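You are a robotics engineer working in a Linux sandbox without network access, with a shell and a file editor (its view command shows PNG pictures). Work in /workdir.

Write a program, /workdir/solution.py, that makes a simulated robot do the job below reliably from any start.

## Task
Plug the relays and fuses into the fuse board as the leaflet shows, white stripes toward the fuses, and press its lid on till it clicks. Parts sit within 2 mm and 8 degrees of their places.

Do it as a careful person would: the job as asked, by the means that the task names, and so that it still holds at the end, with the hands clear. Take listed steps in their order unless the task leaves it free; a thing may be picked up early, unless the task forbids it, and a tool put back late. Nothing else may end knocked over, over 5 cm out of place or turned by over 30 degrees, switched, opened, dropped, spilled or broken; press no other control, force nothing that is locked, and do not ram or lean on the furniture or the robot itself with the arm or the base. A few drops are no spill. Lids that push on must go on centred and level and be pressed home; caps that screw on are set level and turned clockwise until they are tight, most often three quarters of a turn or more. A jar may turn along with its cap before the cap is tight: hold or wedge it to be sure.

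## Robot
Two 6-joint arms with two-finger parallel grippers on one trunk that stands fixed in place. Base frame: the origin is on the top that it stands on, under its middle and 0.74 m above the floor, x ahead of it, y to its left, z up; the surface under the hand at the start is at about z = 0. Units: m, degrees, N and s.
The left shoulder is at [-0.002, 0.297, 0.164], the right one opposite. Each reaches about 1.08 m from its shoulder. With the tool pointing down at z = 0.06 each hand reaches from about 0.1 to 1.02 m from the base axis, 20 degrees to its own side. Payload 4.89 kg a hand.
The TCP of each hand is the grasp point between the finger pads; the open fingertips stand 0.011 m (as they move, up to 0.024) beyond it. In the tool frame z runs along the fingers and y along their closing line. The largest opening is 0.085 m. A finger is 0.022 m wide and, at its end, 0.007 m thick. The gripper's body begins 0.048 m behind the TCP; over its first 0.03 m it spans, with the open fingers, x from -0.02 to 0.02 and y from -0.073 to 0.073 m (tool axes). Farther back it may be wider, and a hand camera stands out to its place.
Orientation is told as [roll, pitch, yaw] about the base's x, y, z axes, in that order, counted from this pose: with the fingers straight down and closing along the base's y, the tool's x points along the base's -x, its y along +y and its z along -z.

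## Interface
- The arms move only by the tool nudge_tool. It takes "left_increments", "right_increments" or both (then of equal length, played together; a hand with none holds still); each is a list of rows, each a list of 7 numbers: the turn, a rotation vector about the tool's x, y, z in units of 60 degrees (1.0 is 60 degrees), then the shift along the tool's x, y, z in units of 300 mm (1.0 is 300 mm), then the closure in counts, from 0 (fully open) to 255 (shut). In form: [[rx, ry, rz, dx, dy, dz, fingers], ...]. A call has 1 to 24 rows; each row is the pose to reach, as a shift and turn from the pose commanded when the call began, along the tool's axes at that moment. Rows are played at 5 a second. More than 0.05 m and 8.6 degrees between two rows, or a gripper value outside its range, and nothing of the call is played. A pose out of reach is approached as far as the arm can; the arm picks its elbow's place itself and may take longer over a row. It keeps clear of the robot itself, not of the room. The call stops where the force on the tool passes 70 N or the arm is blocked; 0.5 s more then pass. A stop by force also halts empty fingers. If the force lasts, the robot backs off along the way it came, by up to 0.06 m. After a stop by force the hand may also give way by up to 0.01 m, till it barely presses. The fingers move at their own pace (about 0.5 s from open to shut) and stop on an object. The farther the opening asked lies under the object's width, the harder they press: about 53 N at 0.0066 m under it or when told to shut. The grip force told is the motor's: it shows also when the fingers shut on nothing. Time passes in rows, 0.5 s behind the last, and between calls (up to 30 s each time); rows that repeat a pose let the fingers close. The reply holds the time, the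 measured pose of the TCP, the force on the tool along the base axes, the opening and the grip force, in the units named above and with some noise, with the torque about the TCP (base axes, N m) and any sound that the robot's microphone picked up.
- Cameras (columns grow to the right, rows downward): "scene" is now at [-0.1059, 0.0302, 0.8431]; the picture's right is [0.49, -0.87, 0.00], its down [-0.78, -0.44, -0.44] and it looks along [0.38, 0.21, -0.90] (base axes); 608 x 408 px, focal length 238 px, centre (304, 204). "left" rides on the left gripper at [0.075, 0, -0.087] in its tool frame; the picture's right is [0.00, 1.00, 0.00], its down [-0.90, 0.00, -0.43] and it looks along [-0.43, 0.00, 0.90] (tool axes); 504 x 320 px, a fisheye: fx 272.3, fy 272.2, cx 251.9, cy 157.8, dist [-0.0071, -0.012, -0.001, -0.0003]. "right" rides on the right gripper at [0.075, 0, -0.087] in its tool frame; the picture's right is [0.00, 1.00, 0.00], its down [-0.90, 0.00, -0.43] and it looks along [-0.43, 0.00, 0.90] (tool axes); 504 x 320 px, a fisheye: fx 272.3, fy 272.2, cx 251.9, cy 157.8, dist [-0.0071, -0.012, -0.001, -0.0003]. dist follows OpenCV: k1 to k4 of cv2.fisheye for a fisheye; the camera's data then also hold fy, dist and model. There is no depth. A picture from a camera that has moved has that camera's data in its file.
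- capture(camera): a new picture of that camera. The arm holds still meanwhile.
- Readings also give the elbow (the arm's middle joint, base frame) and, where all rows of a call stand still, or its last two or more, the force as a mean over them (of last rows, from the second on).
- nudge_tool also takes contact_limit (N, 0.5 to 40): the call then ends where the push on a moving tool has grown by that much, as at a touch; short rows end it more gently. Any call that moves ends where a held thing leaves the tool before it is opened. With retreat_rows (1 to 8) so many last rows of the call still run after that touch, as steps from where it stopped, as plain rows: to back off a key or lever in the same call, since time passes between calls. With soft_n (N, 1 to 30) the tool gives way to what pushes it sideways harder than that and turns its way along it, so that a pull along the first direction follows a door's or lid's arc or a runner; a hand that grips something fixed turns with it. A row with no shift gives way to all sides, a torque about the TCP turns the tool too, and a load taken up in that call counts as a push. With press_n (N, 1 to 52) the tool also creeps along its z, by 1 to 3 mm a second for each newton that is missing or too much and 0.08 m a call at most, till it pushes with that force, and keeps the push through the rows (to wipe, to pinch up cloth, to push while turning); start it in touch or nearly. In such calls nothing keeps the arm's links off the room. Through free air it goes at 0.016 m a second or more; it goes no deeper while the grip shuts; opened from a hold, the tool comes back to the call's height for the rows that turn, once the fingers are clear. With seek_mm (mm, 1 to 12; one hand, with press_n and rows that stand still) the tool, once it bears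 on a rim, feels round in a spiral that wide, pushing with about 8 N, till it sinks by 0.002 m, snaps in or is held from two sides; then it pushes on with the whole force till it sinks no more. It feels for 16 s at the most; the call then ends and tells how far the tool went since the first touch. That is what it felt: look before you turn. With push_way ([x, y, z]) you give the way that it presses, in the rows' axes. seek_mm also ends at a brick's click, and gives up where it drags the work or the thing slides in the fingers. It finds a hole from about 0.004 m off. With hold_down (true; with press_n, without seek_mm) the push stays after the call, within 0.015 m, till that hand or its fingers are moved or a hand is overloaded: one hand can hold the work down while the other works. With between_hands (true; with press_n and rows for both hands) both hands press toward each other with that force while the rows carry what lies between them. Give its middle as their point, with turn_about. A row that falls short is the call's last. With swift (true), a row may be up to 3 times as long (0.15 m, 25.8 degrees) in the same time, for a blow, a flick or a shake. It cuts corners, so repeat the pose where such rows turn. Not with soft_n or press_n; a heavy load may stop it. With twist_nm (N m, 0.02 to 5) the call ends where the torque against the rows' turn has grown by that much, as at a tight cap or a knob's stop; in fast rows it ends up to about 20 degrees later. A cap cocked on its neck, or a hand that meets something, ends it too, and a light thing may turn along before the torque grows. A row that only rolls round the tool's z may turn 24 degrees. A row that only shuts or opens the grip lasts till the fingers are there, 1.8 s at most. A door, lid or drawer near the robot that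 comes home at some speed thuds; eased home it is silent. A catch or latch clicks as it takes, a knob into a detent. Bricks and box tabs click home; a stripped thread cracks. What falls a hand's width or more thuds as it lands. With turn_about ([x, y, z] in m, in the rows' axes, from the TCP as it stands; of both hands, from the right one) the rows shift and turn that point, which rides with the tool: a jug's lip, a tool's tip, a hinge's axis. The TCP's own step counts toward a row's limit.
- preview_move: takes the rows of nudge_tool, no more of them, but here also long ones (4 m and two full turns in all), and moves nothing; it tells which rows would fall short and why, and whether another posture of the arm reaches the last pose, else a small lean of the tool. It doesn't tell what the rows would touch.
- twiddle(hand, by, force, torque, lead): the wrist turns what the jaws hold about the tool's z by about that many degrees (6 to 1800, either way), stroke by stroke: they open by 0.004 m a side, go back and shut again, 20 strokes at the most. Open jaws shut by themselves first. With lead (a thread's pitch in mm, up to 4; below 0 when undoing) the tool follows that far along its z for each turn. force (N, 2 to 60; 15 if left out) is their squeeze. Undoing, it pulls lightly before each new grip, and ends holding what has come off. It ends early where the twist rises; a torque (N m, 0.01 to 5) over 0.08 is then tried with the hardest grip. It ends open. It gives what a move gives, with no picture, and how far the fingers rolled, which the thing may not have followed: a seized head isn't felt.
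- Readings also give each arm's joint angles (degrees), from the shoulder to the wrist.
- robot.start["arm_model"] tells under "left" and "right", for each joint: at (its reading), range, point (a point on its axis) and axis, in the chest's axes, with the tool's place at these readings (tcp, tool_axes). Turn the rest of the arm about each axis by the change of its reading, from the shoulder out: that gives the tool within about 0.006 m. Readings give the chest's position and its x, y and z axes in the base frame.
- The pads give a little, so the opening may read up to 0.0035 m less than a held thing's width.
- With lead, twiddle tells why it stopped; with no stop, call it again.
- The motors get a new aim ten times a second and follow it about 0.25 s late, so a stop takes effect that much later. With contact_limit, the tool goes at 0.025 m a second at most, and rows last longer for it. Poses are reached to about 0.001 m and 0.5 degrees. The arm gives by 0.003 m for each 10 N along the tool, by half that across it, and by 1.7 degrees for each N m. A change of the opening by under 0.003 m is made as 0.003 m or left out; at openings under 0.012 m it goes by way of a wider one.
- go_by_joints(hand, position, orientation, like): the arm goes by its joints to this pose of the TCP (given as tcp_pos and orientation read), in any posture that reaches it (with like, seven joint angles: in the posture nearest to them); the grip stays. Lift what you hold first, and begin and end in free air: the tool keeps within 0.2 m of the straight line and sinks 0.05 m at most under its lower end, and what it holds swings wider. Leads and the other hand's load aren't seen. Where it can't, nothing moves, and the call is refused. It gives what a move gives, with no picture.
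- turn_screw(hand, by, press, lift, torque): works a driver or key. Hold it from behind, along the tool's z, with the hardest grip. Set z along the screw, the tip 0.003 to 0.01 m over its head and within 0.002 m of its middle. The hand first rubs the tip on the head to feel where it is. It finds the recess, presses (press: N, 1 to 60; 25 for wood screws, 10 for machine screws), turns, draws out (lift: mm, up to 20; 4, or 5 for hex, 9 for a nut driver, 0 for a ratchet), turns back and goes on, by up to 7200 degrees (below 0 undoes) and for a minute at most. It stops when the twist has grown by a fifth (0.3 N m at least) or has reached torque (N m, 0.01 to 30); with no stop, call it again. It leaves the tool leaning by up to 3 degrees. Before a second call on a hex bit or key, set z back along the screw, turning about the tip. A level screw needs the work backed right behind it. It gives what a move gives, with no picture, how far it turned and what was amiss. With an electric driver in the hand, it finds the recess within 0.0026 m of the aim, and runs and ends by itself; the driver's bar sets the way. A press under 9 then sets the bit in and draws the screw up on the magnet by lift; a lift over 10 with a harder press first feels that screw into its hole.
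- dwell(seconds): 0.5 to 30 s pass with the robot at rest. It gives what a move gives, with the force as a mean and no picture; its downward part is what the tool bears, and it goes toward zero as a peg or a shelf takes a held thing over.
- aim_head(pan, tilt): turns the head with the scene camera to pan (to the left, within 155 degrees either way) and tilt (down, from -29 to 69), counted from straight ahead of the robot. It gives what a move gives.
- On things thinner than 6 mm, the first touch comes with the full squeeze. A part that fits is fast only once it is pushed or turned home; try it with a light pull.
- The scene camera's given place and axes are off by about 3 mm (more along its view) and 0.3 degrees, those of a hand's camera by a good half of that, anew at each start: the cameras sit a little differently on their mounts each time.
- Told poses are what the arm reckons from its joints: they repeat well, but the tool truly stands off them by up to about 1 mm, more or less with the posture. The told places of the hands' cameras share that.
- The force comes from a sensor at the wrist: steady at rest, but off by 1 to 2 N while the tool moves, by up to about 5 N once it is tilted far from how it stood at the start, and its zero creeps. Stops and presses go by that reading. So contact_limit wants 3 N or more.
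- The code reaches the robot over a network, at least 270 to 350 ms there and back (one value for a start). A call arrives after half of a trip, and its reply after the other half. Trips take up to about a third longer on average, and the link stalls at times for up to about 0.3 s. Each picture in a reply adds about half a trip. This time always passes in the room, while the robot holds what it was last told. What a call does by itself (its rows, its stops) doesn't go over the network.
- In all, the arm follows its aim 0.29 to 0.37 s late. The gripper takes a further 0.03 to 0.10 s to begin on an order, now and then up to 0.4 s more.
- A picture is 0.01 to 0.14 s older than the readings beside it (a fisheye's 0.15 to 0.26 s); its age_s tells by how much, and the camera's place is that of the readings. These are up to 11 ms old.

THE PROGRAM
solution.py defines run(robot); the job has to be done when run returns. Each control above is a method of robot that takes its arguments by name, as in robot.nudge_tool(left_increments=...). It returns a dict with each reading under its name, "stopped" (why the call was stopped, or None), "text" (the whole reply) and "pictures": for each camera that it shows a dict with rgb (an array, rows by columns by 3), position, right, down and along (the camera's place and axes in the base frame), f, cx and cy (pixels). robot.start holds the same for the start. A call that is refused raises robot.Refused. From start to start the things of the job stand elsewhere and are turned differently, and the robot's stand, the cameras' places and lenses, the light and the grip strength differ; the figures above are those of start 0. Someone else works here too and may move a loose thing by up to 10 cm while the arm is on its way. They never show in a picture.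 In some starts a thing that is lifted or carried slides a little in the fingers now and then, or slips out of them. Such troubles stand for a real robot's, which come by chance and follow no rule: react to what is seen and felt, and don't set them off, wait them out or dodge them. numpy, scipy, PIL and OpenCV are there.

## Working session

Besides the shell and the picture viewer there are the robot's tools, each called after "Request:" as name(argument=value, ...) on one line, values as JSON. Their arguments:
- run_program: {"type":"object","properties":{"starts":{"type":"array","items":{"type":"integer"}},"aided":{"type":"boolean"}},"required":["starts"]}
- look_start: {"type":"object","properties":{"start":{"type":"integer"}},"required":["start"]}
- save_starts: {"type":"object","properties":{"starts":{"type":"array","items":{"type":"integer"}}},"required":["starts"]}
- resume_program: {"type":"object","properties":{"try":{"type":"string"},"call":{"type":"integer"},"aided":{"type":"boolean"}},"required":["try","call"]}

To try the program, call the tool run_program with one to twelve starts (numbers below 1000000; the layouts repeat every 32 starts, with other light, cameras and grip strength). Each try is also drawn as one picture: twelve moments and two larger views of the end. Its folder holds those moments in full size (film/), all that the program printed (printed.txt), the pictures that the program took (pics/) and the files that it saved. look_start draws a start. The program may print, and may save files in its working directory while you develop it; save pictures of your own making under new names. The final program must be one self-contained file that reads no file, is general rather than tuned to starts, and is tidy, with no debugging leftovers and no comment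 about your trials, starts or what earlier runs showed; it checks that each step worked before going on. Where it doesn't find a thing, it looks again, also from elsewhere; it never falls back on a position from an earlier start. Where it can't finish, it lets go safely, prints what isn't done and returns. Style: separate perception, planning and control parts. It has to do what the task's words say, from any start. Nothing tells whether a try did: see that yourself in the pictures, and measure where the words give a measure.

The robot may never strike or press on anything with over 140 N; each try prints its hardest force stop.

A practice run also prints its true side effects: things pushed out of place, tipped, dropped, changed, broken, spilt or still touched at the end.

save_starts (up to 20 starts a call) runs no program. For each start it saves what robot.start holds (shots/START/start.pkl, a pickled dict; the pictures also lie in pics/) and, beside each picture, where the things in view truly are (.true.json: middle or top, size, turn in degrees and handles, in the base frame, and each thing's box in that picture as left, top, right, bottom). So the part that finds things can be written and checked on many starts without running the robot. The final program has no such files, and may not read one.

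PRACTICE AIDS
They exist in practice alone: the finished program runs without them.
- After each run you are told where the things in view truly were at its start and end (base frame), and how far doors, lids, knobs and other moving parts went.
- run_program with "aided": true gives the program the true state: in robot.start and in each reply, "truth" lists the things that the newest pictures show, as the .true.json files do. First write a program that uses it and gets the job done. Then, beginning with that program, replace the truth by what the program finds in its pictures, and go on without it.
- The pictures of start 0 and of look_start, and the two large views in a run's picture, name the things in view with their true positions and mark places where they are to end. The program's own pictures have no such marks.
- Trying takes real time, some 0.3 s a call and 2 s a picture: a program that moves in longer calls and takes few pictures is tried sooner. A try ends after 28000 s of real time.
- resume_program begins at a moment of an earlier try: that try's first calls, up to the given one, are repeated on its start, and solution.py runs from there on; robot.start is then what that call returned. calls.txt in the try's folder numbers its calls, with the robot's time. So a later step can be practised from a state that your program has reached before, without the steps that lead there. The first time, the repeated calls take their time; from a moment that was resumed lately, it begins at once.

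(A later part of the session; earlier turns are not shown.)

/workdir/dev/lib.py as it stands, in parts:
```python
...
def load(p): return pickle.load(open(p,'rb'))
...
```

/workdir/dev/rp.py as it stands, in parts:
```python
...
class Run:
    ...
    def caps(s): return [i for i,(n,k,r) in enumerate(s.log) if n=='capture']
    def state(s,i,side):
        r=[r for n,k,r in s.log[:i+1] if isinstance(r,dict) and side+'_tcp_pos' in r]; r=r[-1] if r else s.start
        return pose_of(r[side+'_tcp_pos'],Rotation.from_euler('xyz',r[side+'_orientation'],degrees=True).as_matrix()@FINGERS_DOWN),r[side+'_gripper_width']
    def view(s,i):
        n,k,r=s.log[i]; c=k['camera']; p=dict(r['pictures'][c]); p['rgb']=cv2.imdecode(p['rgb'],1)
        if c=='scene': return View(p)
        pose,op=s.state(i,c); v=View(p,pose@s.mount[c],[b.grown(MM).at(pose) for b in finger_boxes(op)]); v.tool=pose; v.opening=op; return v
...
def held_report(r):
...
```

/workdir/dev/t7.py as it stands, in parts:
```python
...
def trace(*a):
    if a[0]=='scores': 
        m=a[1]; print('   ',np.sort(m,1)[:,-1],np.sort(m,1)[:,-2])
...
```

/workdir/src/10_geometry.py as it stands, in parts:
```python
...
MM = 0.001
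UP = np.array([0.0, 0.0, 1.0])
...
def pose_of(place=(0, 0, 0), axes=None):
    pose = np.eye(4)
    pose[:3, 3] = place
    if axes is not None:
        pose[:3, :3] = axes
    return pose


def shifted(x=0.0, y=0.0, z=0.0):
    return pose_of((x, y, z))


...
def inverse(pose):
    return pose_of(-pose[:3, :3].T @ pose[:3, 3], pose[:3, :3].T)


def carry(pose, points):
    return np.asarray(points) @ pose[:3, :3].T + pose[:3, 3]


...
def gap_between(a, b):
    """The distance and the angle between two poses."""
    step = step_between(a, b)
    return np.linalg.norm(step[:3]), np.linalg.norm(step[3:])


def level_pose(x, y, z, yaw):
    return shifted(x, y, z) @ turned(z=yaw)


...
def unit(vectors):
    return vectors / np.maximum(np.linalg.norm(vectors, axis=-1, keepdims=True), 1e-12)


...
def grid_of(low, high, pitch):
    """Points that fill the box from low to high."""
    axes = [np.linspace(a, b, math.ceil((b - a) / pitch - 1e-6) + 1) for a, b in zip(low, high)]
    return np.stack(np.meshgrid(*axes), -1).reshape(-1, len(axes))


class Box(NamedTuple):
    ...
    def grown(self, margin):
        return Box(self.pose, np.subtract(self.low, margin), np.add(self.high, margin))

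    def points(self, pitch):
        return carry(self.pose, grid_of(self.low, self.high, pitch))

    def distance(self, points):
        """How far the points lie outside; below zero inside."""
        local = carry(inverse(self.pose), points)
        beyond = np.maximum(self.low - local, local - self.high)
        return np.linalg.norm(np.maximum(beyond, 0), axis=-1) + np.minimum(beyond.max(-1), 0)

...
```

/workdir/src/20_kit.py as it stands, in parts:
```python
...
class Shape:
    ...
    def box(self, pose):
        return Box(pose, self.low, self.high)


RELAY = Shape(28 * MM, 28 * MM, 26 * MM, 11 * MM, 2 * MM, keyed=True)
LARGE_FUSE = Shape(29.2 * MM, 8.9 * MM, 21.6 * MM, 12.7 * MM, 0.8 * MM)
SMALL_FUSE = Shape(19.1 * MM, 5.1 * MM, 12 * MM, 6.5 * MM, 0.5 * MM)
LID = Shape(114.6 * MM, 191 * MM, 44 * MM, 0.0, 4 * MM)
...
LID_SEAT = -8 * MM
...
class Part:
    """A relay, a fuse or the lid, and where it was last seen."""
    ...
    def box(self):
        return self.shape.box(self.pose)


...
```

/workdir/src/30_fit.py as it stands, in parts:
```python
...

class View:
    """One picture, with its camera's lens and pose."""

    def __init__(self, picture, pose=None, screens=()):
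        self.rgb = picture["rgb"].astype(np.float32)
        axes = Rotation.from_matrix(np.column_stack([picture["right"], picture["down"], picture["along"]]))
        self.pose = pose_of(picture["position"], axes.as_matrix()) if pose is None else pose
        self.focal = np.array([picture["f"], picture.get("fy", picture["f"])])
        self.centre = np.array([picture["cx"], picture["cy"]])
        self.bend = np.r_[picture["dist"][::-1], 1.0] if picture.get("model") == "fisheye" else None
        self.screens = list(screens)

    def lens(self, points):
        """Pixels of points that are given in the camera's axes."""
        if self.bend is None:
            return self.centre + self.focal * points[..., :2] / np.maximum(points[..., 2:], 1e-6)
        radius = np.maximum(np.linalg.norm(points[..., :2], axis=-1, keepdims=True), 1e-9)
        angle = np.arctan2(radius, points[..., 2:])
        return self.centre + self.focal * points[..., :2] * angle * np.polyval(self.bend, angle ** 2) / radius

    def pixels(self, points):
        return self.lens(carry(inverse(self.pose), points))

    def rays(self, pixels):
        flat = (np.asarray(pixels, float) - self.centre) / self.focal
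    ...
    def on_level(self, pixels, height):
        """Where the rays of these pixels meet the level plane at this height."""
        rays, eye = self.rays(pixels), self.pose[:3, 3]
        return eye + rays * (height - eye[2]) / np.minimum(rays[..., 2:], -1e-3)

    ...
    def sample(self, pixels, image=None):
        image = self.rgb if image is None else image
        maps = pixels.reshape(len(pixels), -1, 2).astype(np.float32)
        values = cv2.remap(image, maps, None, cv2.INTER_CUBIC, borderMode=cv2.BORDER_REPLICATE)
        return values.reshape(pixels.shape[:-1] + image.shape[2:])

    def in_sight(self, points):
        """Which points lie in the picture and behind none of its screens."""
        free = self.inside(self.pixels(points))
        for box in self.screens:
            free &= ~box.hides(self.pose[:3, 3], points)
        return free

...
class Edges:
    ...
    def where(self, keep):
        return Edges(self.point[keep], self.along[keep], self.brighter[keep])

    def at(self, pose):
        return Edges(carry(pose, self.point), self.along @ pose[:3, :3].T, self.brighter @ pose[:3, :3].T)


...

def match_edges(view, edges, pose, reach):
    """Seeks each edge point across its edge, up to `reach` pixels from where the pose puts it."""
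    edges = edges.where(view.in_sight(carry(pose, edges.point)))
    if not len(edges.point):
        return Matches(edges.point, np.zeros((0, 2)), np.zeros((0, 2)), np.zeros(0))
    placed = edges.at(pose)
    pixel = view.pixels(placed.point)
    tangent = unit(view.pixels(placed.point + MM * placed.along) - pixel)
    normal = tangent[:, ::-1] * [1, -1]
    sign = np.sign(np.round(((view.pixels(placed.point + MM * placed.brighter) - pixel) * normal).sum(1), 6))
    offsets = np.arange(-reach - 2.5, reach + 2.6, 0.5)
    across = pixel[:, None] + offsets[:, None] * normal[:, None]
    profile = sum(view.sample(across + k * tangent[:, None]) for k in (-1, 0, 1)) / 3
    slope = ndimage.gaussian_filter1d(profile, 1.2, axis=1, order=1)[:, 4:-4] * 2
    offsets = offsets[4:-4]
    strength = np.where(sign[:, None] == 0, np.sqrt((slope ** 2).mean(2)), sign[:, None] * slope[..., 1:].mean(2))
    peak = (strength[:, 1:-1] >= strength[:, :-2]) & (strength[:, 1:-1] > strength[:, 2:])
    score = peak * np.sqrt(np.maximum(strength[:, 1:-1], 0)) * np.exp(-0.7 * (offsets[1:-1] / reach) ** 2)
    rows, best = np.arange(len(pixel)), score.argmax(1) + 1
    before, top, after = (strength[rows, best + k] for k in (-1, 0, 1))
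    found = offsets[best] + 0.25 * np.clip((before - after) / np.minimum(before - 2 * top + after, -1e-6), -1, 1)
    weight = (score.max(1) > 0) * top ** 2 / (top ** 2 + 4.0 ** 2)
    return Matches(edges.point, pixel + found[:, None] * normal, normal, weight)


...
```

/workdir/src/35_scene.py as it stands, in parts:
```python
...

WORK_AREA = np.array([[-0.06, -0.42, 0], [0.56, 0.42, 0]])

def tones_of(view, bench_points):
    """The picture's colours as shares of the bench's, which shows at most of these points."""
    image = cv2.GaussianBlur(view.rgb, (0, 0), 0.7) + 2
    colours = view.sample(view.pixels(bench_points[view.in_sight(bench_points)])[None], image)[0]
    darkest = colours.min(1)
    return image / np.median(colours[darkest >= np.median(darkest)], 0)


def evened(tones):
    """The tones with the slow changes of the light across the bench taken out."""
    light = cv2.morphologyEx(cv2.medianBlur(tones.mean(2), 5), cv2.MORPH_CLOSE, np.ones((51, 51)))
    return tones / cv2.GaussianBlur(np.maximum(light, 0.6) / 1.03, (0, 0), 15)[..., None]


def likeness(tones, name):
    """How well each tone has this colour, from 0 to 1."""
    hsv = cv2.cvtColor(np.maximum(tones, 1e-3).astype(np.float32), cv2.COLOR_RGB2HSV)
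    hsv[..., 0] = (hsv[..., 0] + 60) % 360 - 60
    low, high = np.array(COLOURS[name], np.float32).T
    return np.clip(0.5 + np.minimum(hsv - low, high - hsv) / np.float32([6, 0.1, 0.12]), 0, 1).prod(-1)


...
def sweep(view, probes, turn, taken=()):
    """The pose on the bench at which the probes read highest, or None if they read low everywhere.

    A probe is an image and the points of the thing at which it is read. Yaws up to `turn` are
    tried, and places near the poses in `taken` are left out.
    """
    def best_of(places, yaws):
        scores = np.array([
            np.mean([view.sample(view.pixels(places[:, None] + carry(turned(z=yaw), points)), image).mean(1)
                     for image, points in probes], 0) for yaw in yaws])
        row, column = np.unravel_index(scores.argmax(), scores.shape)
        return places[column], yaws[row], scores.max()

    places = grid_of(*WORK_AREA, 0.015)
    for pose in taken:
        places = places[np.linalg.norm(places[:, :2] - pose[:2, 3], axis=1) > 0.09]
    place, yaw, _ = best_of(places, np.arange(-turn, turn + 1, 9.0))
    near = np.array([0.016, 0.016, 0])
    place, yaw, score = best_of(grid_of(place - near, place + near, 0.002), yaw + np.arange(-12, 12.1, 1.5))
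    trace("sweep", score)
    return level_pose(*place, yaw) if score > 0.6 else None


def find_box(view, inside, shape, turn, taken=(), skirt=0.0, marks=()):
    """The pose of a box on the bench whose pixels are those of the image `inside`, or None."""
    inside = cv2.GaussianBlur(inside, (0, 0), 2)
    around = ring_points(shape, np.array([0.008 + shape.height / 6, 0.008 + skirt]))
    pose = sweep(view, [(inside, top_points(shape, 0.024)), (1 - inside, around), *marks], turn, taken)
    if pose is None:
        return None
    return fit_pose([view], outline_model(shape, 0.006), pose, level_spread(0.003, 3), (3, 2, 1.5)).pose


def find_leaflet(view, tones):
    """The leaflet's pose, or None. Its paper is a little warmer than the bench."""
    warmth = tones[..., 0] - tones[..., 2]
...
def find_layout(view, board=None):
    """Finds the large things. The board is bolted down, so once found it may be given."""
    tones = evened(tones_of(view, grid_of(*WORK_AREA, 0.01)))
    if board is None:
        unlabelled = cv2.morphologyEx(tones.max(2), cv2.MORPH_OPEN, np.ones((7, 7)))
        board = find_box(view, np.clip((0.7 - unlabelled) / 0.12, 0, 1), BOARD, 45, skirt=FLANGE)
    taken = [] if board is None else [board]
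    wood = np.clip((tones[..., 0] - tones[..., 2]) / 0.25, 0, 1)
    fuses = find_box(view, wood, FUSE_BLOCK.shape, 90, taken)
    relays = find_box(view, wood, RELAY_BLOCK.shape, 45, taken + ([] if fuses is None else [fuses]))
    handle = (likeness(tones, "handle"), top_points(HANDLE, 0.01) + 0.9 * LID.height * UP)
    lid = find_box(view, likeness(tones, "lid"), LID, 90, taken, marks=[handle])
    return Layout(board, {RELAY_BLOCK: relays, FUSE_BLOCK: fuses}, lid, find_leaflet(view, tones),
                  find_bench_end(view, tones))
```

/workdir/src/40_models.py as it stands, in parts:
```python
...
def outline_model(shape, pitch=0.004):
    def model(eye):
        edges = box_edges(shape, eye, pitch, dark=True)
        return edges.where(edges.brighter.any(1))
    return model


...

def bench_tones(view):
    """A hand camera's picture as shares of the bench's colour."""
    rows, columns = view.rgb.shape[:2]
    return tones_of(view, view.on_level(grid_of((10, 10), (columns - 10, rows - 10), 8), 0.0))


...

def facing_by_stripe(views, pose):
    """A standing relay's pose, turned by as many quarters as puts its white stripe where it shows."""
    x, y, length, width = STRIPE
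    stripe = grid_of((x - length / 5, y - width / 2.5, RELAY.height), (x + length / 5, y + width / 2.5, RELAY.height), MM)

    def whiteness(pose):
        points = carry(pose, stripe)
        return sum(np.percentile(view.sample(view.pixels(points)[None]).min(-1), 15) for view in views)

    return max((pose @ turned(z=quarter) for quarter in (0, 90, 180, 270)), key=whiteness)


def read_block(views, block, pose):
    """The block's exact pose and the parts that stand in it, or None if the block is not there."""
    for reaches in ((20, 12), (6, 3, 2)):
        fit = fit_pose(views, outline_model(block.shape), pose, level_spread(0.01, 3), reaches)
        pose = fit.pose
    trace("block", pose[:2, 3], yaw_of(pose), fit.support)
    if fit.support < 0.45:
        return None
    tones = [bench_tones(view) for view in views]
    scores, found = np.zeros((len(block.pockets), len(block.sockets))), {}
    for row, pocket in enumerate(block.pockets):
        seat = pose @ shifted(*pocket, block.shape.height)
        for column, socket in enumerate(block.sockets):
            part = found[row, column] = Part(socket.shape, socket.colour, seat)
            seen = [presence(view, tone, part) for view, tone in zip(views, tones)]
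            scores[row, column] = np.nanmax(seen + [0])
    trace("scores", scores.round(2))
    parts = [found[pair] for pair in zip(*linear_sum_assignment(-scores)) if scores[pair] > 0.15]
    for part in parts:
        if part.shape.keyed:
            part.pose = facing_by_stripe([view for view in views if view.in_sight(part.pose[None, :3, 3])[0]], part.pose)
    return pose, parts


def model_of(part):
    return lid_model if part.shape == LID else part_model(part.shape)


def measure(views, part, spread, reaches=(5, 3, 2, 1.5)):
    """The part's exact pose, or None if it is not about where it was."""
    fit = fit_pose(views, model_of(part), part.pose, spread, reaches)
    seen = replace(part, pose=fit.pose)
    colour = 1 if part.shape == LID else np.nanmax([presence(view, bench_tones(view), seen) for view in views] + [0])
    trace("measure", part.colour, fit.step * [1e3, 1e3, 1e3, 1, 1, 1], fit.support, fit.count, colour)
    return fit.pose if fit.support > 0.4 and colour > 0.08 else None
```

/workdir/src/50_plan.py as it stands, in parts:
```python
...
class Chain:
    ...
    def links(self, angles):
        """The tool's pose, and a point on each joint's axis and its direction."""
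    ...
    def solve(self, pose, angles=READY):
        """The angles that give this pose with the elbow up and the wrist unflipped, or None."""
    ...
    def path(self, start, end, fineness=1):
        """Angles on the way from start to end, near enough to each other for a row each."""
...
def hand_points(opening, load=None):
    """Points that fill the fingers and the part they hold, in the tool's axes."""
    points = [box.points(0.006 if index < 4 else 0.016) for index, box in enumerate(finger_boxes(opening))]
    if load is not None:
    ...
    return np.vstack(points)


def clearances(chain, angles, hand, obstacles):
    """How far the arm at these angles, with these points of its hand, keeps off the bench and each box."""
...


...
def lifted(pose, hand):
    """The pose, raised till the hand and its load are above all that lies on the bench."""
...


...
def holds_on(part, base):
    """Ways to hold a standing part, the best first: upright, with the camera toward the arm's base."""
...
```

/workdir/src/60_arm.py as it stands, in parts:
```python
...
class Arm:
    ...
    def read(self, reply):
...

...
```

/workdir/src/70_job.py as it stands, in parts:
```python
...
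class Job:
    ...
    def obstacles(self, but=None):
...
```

View /workdir/tmp/a.png

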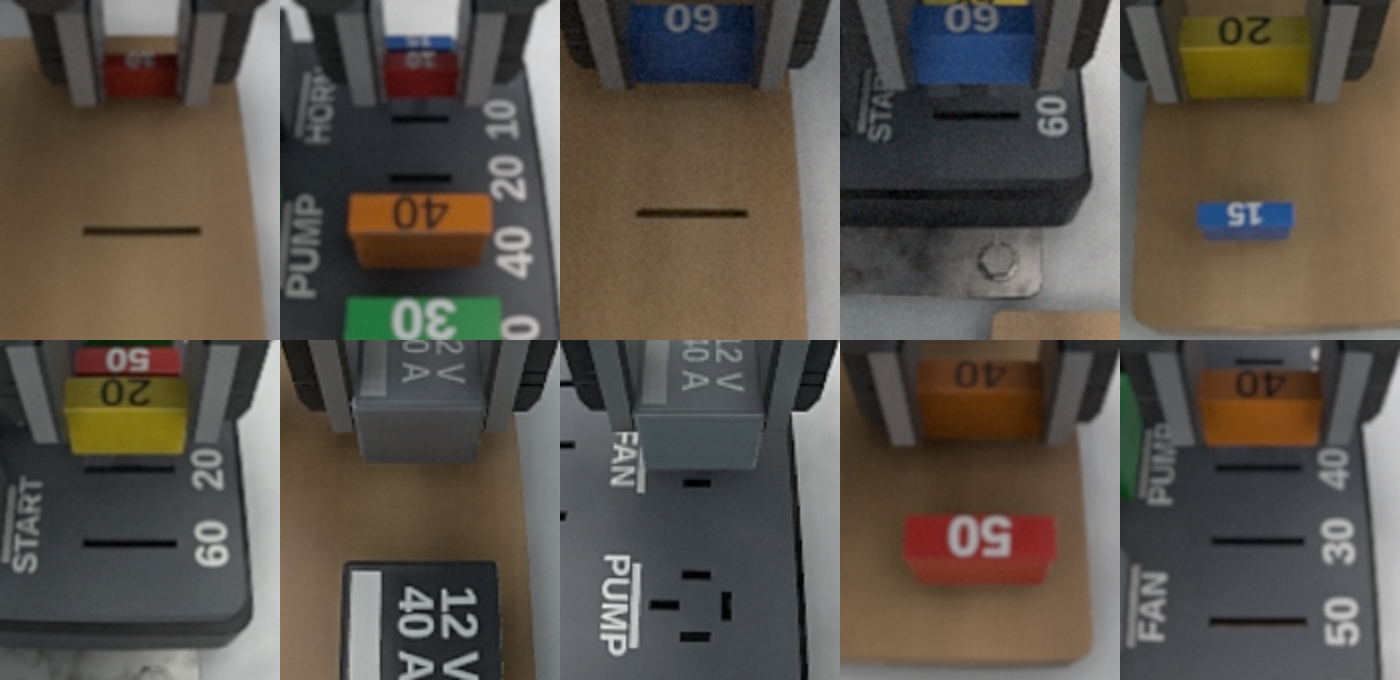

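View /workdir/tmp/b.png

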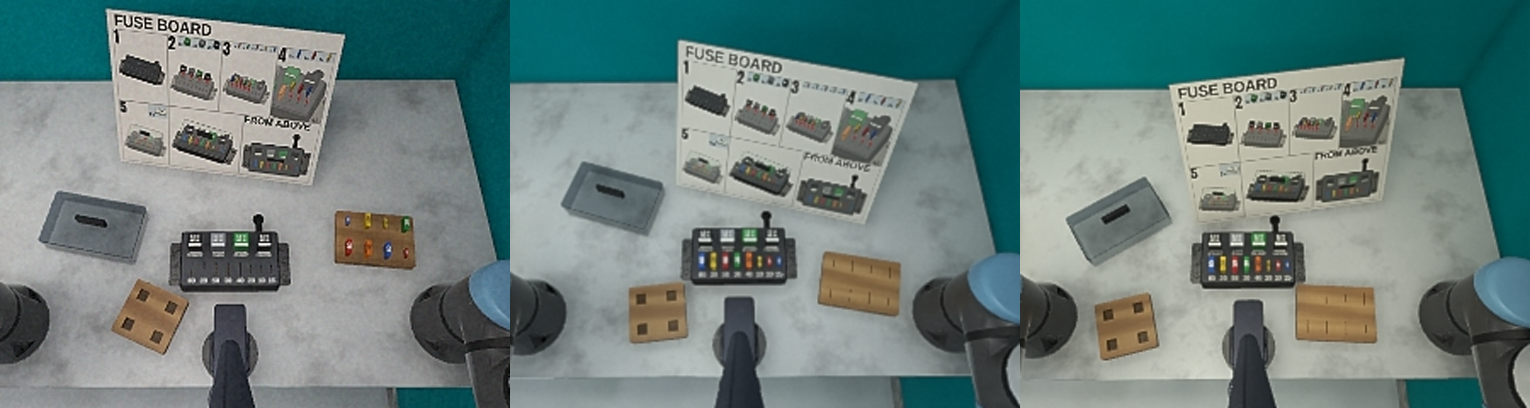

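```bash
cd /workdir && python - <<'E'
exec(open('/workdir/dev/rp.py').read())
import re
np.set_printoptions(precision=1)
rows={}
for n in range(5,17):
    T=open(glob.glob('runs/017_start%d/trace.txt'%n)[0]).read().split('\n'); kind=None; seq=[]
    for l in T+['] socket end']:
        if '] socket' in l or 'hold lid' in l:
            if seq: rows.setdefault(kind,[]).append((n,seq))
            seq=[]; kind='lid' if 'lid' in l else 'relay' if 'relay' in l else 'large' if 'large' in l else 'small'
        m=re.match(r'\[\d+\] push (\S+) \[(.*?)\] \[(.*?)\] (\w+)',l)
        if m: seq.append(np.r_[np.array(m[2].split(),float),np.array(m[3].split(),float),m[4]=='True'])
for k,v in rows.items():
    good=[s for n,s in v if s[-1][6]]; print(k,len(v),'snapped',len(good))
    for step in range(5):
        a=np.array([s[step] for s in good if len(s)>step])
        if len(a): print('  step',step,len(a),'z',np.percentile(a[:,2],[0,10,50,90,100]),'F',np.percentile(a[:,5],[0,50,100]),'snaps',int(a[:,6].sum()))
    a=np.array([s[-1] for s in good]); print('  end xy',a[:,:2].mean(0),a[:,:2].std(0),'F',a[:,3:5].mean(0))
r=Run('017_start12')
sc=[j for j in r.caps() if r.log[j][1]['camera']=='scene'][-1]
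L=find_layout(r.view(sc))
class R: start=r.start
j=Job(R); j.layout=L; j.lid=Part(LID,'lid',L.lid)
ch=j.arms['right'].chain; tool,op=r.state(len(r.log),'right')
hold=holds_on(j.lid,ch.points[0])[0]; load=Part(LID,'lid',inverse(hold)); hand=hand_points(op,load)
goal=shifted(z=.043)@r.board['right']@shifted(z=LID_SEAT)@hold
obs=j.obstacles(j.lid)
a,b=ch.solve(lifted(tool,hand)),ch.solve(lifted(goal,hand))
for q in [ch.solve(tool),a]+ch.path(a,b): print(ch.links(q)[0][:3,3]*1e3,clearances(ch,q,hand,obs)*1e3)
print([x[2]['text'][:200] for x in r.log[-4:] if x[0]=='preview_move'])
E
```

```text
relay 48 snapped 48
  step 0 48 z [7.9 8.1 8.5 8.9 9.6] F [ 3.9  5.5 10.3] snaps 0
  step 1 48 z [2.5 3.8 5.  5.5 5.9] F [17.6 21.2 25.9] snaps 0
  step 2 48 z [-0.1  0.2  1.9  4.2  5. ] F [17.5 24.6 32.6] snaps 24
  step 3 24 z [-0.5  0.   0.3  3.2  4.2] F [26.1 29.1 40. ] snaps 21
  step 4 3 z [-0.1 -0.1  0.   0.3  0.4] F [35.1 35.2 37.7] snaps 3
  end xy [0.1 0.1] [0.2 0.3] F [-4.1 -6. ]
large 53 snapped 52
  step 0 52 z [ 8.7  9.2  9.6 10.1 11.8] F [2.  4.1 9.1] snaps 0
  step 1 52 z [0.3 0.4 2.1 4.4 4.9] F [ 9.6 14.4 22. ] snaps 26
  step 2 26 z [-0.2 -0.   0.1  0.2  0.5] F [16.9 19.2 20.6] snaps 26
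  end xy [ 0.4 -0.4] [0.2 0.2] F [-1.7  2.7]
small 30 snapped 29
  step 0 29 z [4.7 5.  5.3 5.7 5.8] F [ 6.7  8.5 10.1] snaps 0
  step 1 29 z [0.6 1.1 3.4 4.1 4.2] F [ 9.1 16.4 19.8] snaps 6
  step 2 23 z [-0.2 -0.1  0.1  0.5  4. ] F [15.6 17.6 27.5] snaps 21
  step 3 2 z [-0.6 -0.5 -0.3 -0.1 -0. ] F [26.3 26.4 26.5] snaps 2
  end xy [ 0.4 -0.4] [0.2 0.3] F [-1.6  3.8]
lid 9 snapped 9
  step 0 9 z [3.3 3.4 3.6 3.9 4.1] F [-1.4 -0.6 -0.2] snaps 0
  step 1 9 z [1.1 1.2 1.4 1.6 1.6] F [ 9.5 11.1 11.6] snaps 0
  step 2 9 z [0.4 0.6 1.  1.3 1.4] F [17.1 19.1 22.2] snaps 3
  step 3 6 z [ 0.  -0.   0.1  0.5  0.7] F [27.3 27.9 29.4] snaps 6
  end xy [-0.2 -0. ] [0.1 0.4] F [-4.4 -6.5]
[270.7 273.5  77.5] [  5.8 233.8  81.5 121.1  32.   85.2 135.1]
[270.7 273.5 156.7] [ 85.  233.8  93.3 121.1  39.1 108.4 135.1]
[264.6 241.6 165.8] [ 94.1 205.2  72.  122.8  19.  108.2 133.9]
[256.9 208.6 172.4] [100.8 177.   62.3 124.5  -3.3 106.6 132.6]
[247.6 174.7 176.5] [103.9 149.7  65.1 126.1 -13.9 103.4 131.4]
[236.8 140.1 178. ] [103.9 123.7  66.6 127.8   5.2  98.5 130.2]
[224.5 105.1 176.8] [103.9  99.8  65.3 127.1  24.6  95.5 129. ]
[210.9  69.9 172.9] [101.2  77.9  61.3  97.2  44.1  99.4 113.6]
[196.2  34.8 166.1] [ 94.5  59.   54.6  67.7  53.3 110.5  86. ]
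[180.3  -0.1 156.7] [ 85.   42.9  45.   38.6  60.3 126.3  67.4]
[]
```

```bash
cd /workdir && cp -r src src_v1 && python - <<'E'
p='src/30_fit.py'; s=open(p).read()
s=s.replace('''        self.screens = list(screens)

''','''        self.screens = list(screens)
        self.tones = self.balanced()

    def balanced(self):
        """The picture's colours as shares of the bench's, which is the palest large thing in the work area."""
        image = cv2.GaussianBlur(self.rgb, (0, 0), 0.7) + 2
        pixels = grid_of((4, 4), np.subtract(image.shape[1::-1], 5), 4)
        points = self.on_level(pixels, 0.0)
        bench = self.in_sight(points) & (WORK_AREA.distance(points) < MM)
        colours = self.sample(pixels[bench if bench.sum() > 200 else slice(None)][None], image)[0]
        darkest = colours.min(1)
        return image / np.median(colours[darkest >= np.median(darkest)], 0)

''')
s=s.replace('''class View:''','''WORK_AREA = Box(np.eye(4), np.array([-0.06, -0.42, 0]), np.array([0.56, 0.42, 0]))


class View:''')
s=s.replace("    return fit\n\n\n\ndef level","    return fit\n\n\ndef level")
open(p,'w').write(s)
p='src/35_scene.py'; s=open(p).read()
s=s.replace(s[s.index('WORK_AREA = '):s.index('def evened')],'')
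s=s.replace("places = grid_of(*WORK_AREA, 0.015)","places = WORK_AREA.points(0.015)")
s=s.replace("evened(tones_of(view, grid_of(*WORK_AREA, 0.01)))","evened(view.tones)")
open(p,'w').write(s)
p='src/40_models.py'; s=open(p).read()
old=s[s.index('def bench_tones'):s.index('def facing_by_stripe')]
s=s.replace(old,'''def mean_in_sight(view, points, values):
    """For each row of points, the mean of the values at those that show; NaN where too few do."""
    seen = view.in_sight(points)
    return np.where(seen.sum(-1) >= 6, (values * seen).sum(-1) / np.maximum(seen.sum(-1), 1), np.nan)


def presence(view, part, shifts=np.zeros((1, 3))):
    """For each shift of the part, how well its colour fills its outline in the picture and ends there."""
    outline = outline_model(part.shape, 3 * MM)(carry(inverse(part.pose), view.pose[:3, 3]))
    inside = part.box().grown(-1.2 * MM).points(part.shape.height / 4)
    around = carry(part.pose, outline.point + 2.5 * MM * outline.brighter)
    filled, spilled = (mean_in_sight(view, points, likeness(view.sample(view.pixels(points), view.tones), part.colour))
                       for points in (shifts[:, None] + inside, shifts[:, None] + around))
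    return filled - 0.7 * spilled


def sharpness(view, part, shifts=np.zeros((1, 3))):
    """For each shift of the part, how much of its edges lies on edges in the picture."""
    edges = model_of(part)(carry(inverse(part.pose), view.pose[:3, 3])).at(part.pose)
    normal, sign = normals_of(view, edges)
    points = shifts[:, None] + edges.point
    pixels = view.pixels(points)
    rise = view.sample(pixels + normal, view.tones) - view.sample(pixels - normal, view.tones)
    strength = np.where(sign == 0, np.sqrt((rise ** 2).mean(-1)), np.maximum(sign * rise.mean(-1), 0))
    return mean_in_sight(view, points, strength / (strength + 0.06))


def agreement(views, part, shifts=np.zeros((1, 3))):
    """For each shift of the part, how well the views that show it agree with it, from 0 to about 1."""
    scores = np.array([sharpness(view, part, shifts) if part.shape == LID else
                       (sharpness(view, part, shifts) + presence(view, part, shifts)) / 2 for view in views])
    return np.nansum(scores, 0) / np.maximum(np.isfinite(scores).sum(0), 1)


''')
s=s.replace("    tones = [bench_tones(view) for view in views]\n","").replace("[presence(view, tone, part) for view, tone in zip(views, tones)]","[presence(view, part)[0] for view in views]").replace("presence(view, bench_tones(view), seen)","presence(view, seen)[0]")
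open(p,'w').write(s)
p='src/30_fit.py'; s=open(p).read()
old=s[s.index('    placed = edges.at(pose)'):s.index('    offsets = np.arange(-reach')]
s=s.replace(old,'''    pixel = view.pixels(carry(pose, edges.point))
    normal, sign = normals_of(view, edges.at(pose))
    tangent = normal[:, ::-1] * [1, -1]
''')
s=s.replace('''def match_edges(''','''def normals_of(view, edges):
    """The way across each edge in the picture, and whether it gets brighter (1) or darker (-1) that way."""
    pixel = view.pixels(edges.point)
    normal = unit(view.pixels(edges.point + MM * edges.along) - pixel)[:, ::-1] * [1, -1]
    return normal, np.sign(np.round(((view.pixels(edges.point + MM * edges.brighter) - pixel) * normal).sum(1), 6))


def match_edges(''')
open(p,'w').write(s)
E
cat > dev/t8.py <<'E'
exec(open('/workdir/dev/rp.py').read())
# in-hand samples: (view, part at nominal pose, true slide)
D=[]
for name in ['016_start%d'%n for n in range(1,5)]+['017_start%d'%n for n in range(5,17)]:
    r=Run(name); h=held_report(r)
    holds=[(int(l[1:l.index(']')]),l.split()[2:]) for l in r.trace if '] hold ' in l]
    for a,b in zip(h,h[1:]):
        if a[1]==b[1] and b[0]-a[0]<6 and b[0]-a[0]>2:
            w=a[1].split(); shape=LID if w[-1]=='lid' else RELAY if w[-1]=='relay' else LARGE_FUSE if w[0]=='large' else SMALL_FUSE
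            va,vb=r.view(a[0]),r.view(b[0])
            t=[t for t in r.log[a[0]][2]['truth'] if t['name']==a[1]]; t=min(t,key=lambda t:np.linalg.norm(np.array(t['centre'])-va.tool[:3,3]))
            lean=float([x for i,x in holds if i<a[0]][-1][1])
            cands=holds_on(Part(shape,w[-2],np.eye(4)),np.array([0,1.,0]))
            want=inverse(level_pose(0,0,0,t['yaw']+90))@va.tool
            hold=min(cands,key=lambda c:gap_between(pose_of(axes=c[:3,:3]),pose_of(axes=want[:3,:3]))[1])
            p0=va.tool@inverse(hold); p0[2,3]=0 if shape==LID else 0.018
            D.append((name,a[0],b[0],shape,'lid' if shape==LID else w[-2],inverse(va.tool)@p0,(b[2]-a[2])[2]))
pickle.dump([(n,i,j,[RELAY,LARGE_FUSE,SMALL_FUSE,LID].index(s),c,p,z) for n,i,j,s,c,p,z in D],open('tmp/held.pkl','wb')); print(len(D))
E
python dev/t8.py
cat > dev/t9.py <<'E'
exec(open('/workdir/dev/rp.py').read())
R={}; res={}
S=np.arange(-3,14.1,0.5)*MM
for n,i,j,s,c,p,z in load('tmp/held.pkl'):
    if n not in R: R={n:Run(n)}
    shape=[RELAY,LARGE_FUSE,SMALL_FUSE,LID][s]; out=[]
    for k in (i,j):
        v=R[n].view(k); part=Part(shape,c,v.tool@p); sc=agreement([v],part,-S[:,None]*UP); b=sc.argmax()
        far=np.abs(S-S[b])>0.0021
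        out+=[S[b]*1e3,sc[b],sc[b]-sc[far].max()]
    res.setdefault((s,c if s==0 else ''),[]).append(out+[z])
    if abs(out[3]-z)>1.8 or abs(out[0])>1.6 or abs(z)>1.9: print(n,j,s,c,np.round(out,2),round(z,1))
np.set_printoptions(precision=2)
for k,a in res.items():
    a=np.array(a); print(k,len(a),'grip',a[:,0].mean().round(2),a[:,0].std().round(2),'hover err',(a[:,3]-a[:,6]).mean().round(2),(a[:,3]-a[:,6]).std().round(2),'score min',a[:,[1,4]].min(0),'margin min',a[:,[2,5]].min(0))
E
python dev/t9.py
```

```text
190
016_start2 55 0 grey [-2.5   0.4   0.08 -1.    0.47  0.13] 0.6
016_start2 94 0 black [-1.    0.6   0.08 -1.5   0.53  0.05] 0.7
016_start4 55 0 grey [-1.    0.43  0.09 -1.5   0.34  0.09] 0.7
017_start6 62 0 grey [0.   0.49 0.08 2.5  0.44 0.1 ] 3.5
017_start6 201 1 yellow [0.   0.75 0.13 8.   0.84 0.12] 6.7
017_start9 61 0 grey [0.5  0.61 0.09 1.   0.38 0.03] 2.1
017_start10 353 3 lid [-1.    0.61  0.01  1.5   0.61  0.03] -0.5
017_start11 77 0 green [0.   0.73 0.1  3.   0.72 0.08] 2.9
017_start11 138 1 orange [0.5  0.2  0.08 5.   0.5  0.09] 2.6
017_start11 182 1 red [0.5  0.7  0.16 3.5  0.74 0.08] 2.9
017_start12 54 0 grey [-1.    0.31  0.05 -1.    0.48  0.07] 0.9
017_start12 194 1 yellow [1.5  0.71 0.13 1.5  0.83 0.16] -0.3
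017_start12 250 2 red [2.   0.63 0.11 2.   0.7  0.11] 0.2
017_start15 193 1 yellow [0.5  0.76 0.15 1.   0.84 0.15] -0.9
(0, 'black') 32 grip -0.11 0.56 hover err -0.41 0.67 score min [0.59 0.44] margin min [0.03 0.04]
(0, 'grey') 16 grip -0.56 0.77 hover err -1.13 0.5 score min [0.25 0.25] margin min [0.04 0.02]
(0, 'green') 16 grip 0.06 0.58 hover err -0.46 0.75 score min [0.65 0.68] margin min [0.05 0.05]
(1, '') 72 grip 0.18 0.51 hover err 0.66 0.76 score min [0.18 0.43] margin min [0.05 0.04]
(2, '') 42 grip -0.04 0.67 hover err 0.1 0.82 score min [0.34 0.41] margin min [0.04 0.07]
(3, '') 12 grip -0.04 0.59 hover err 0.23 0.64 score min [0.61 0.51] margin min [0.01 0.03]
```

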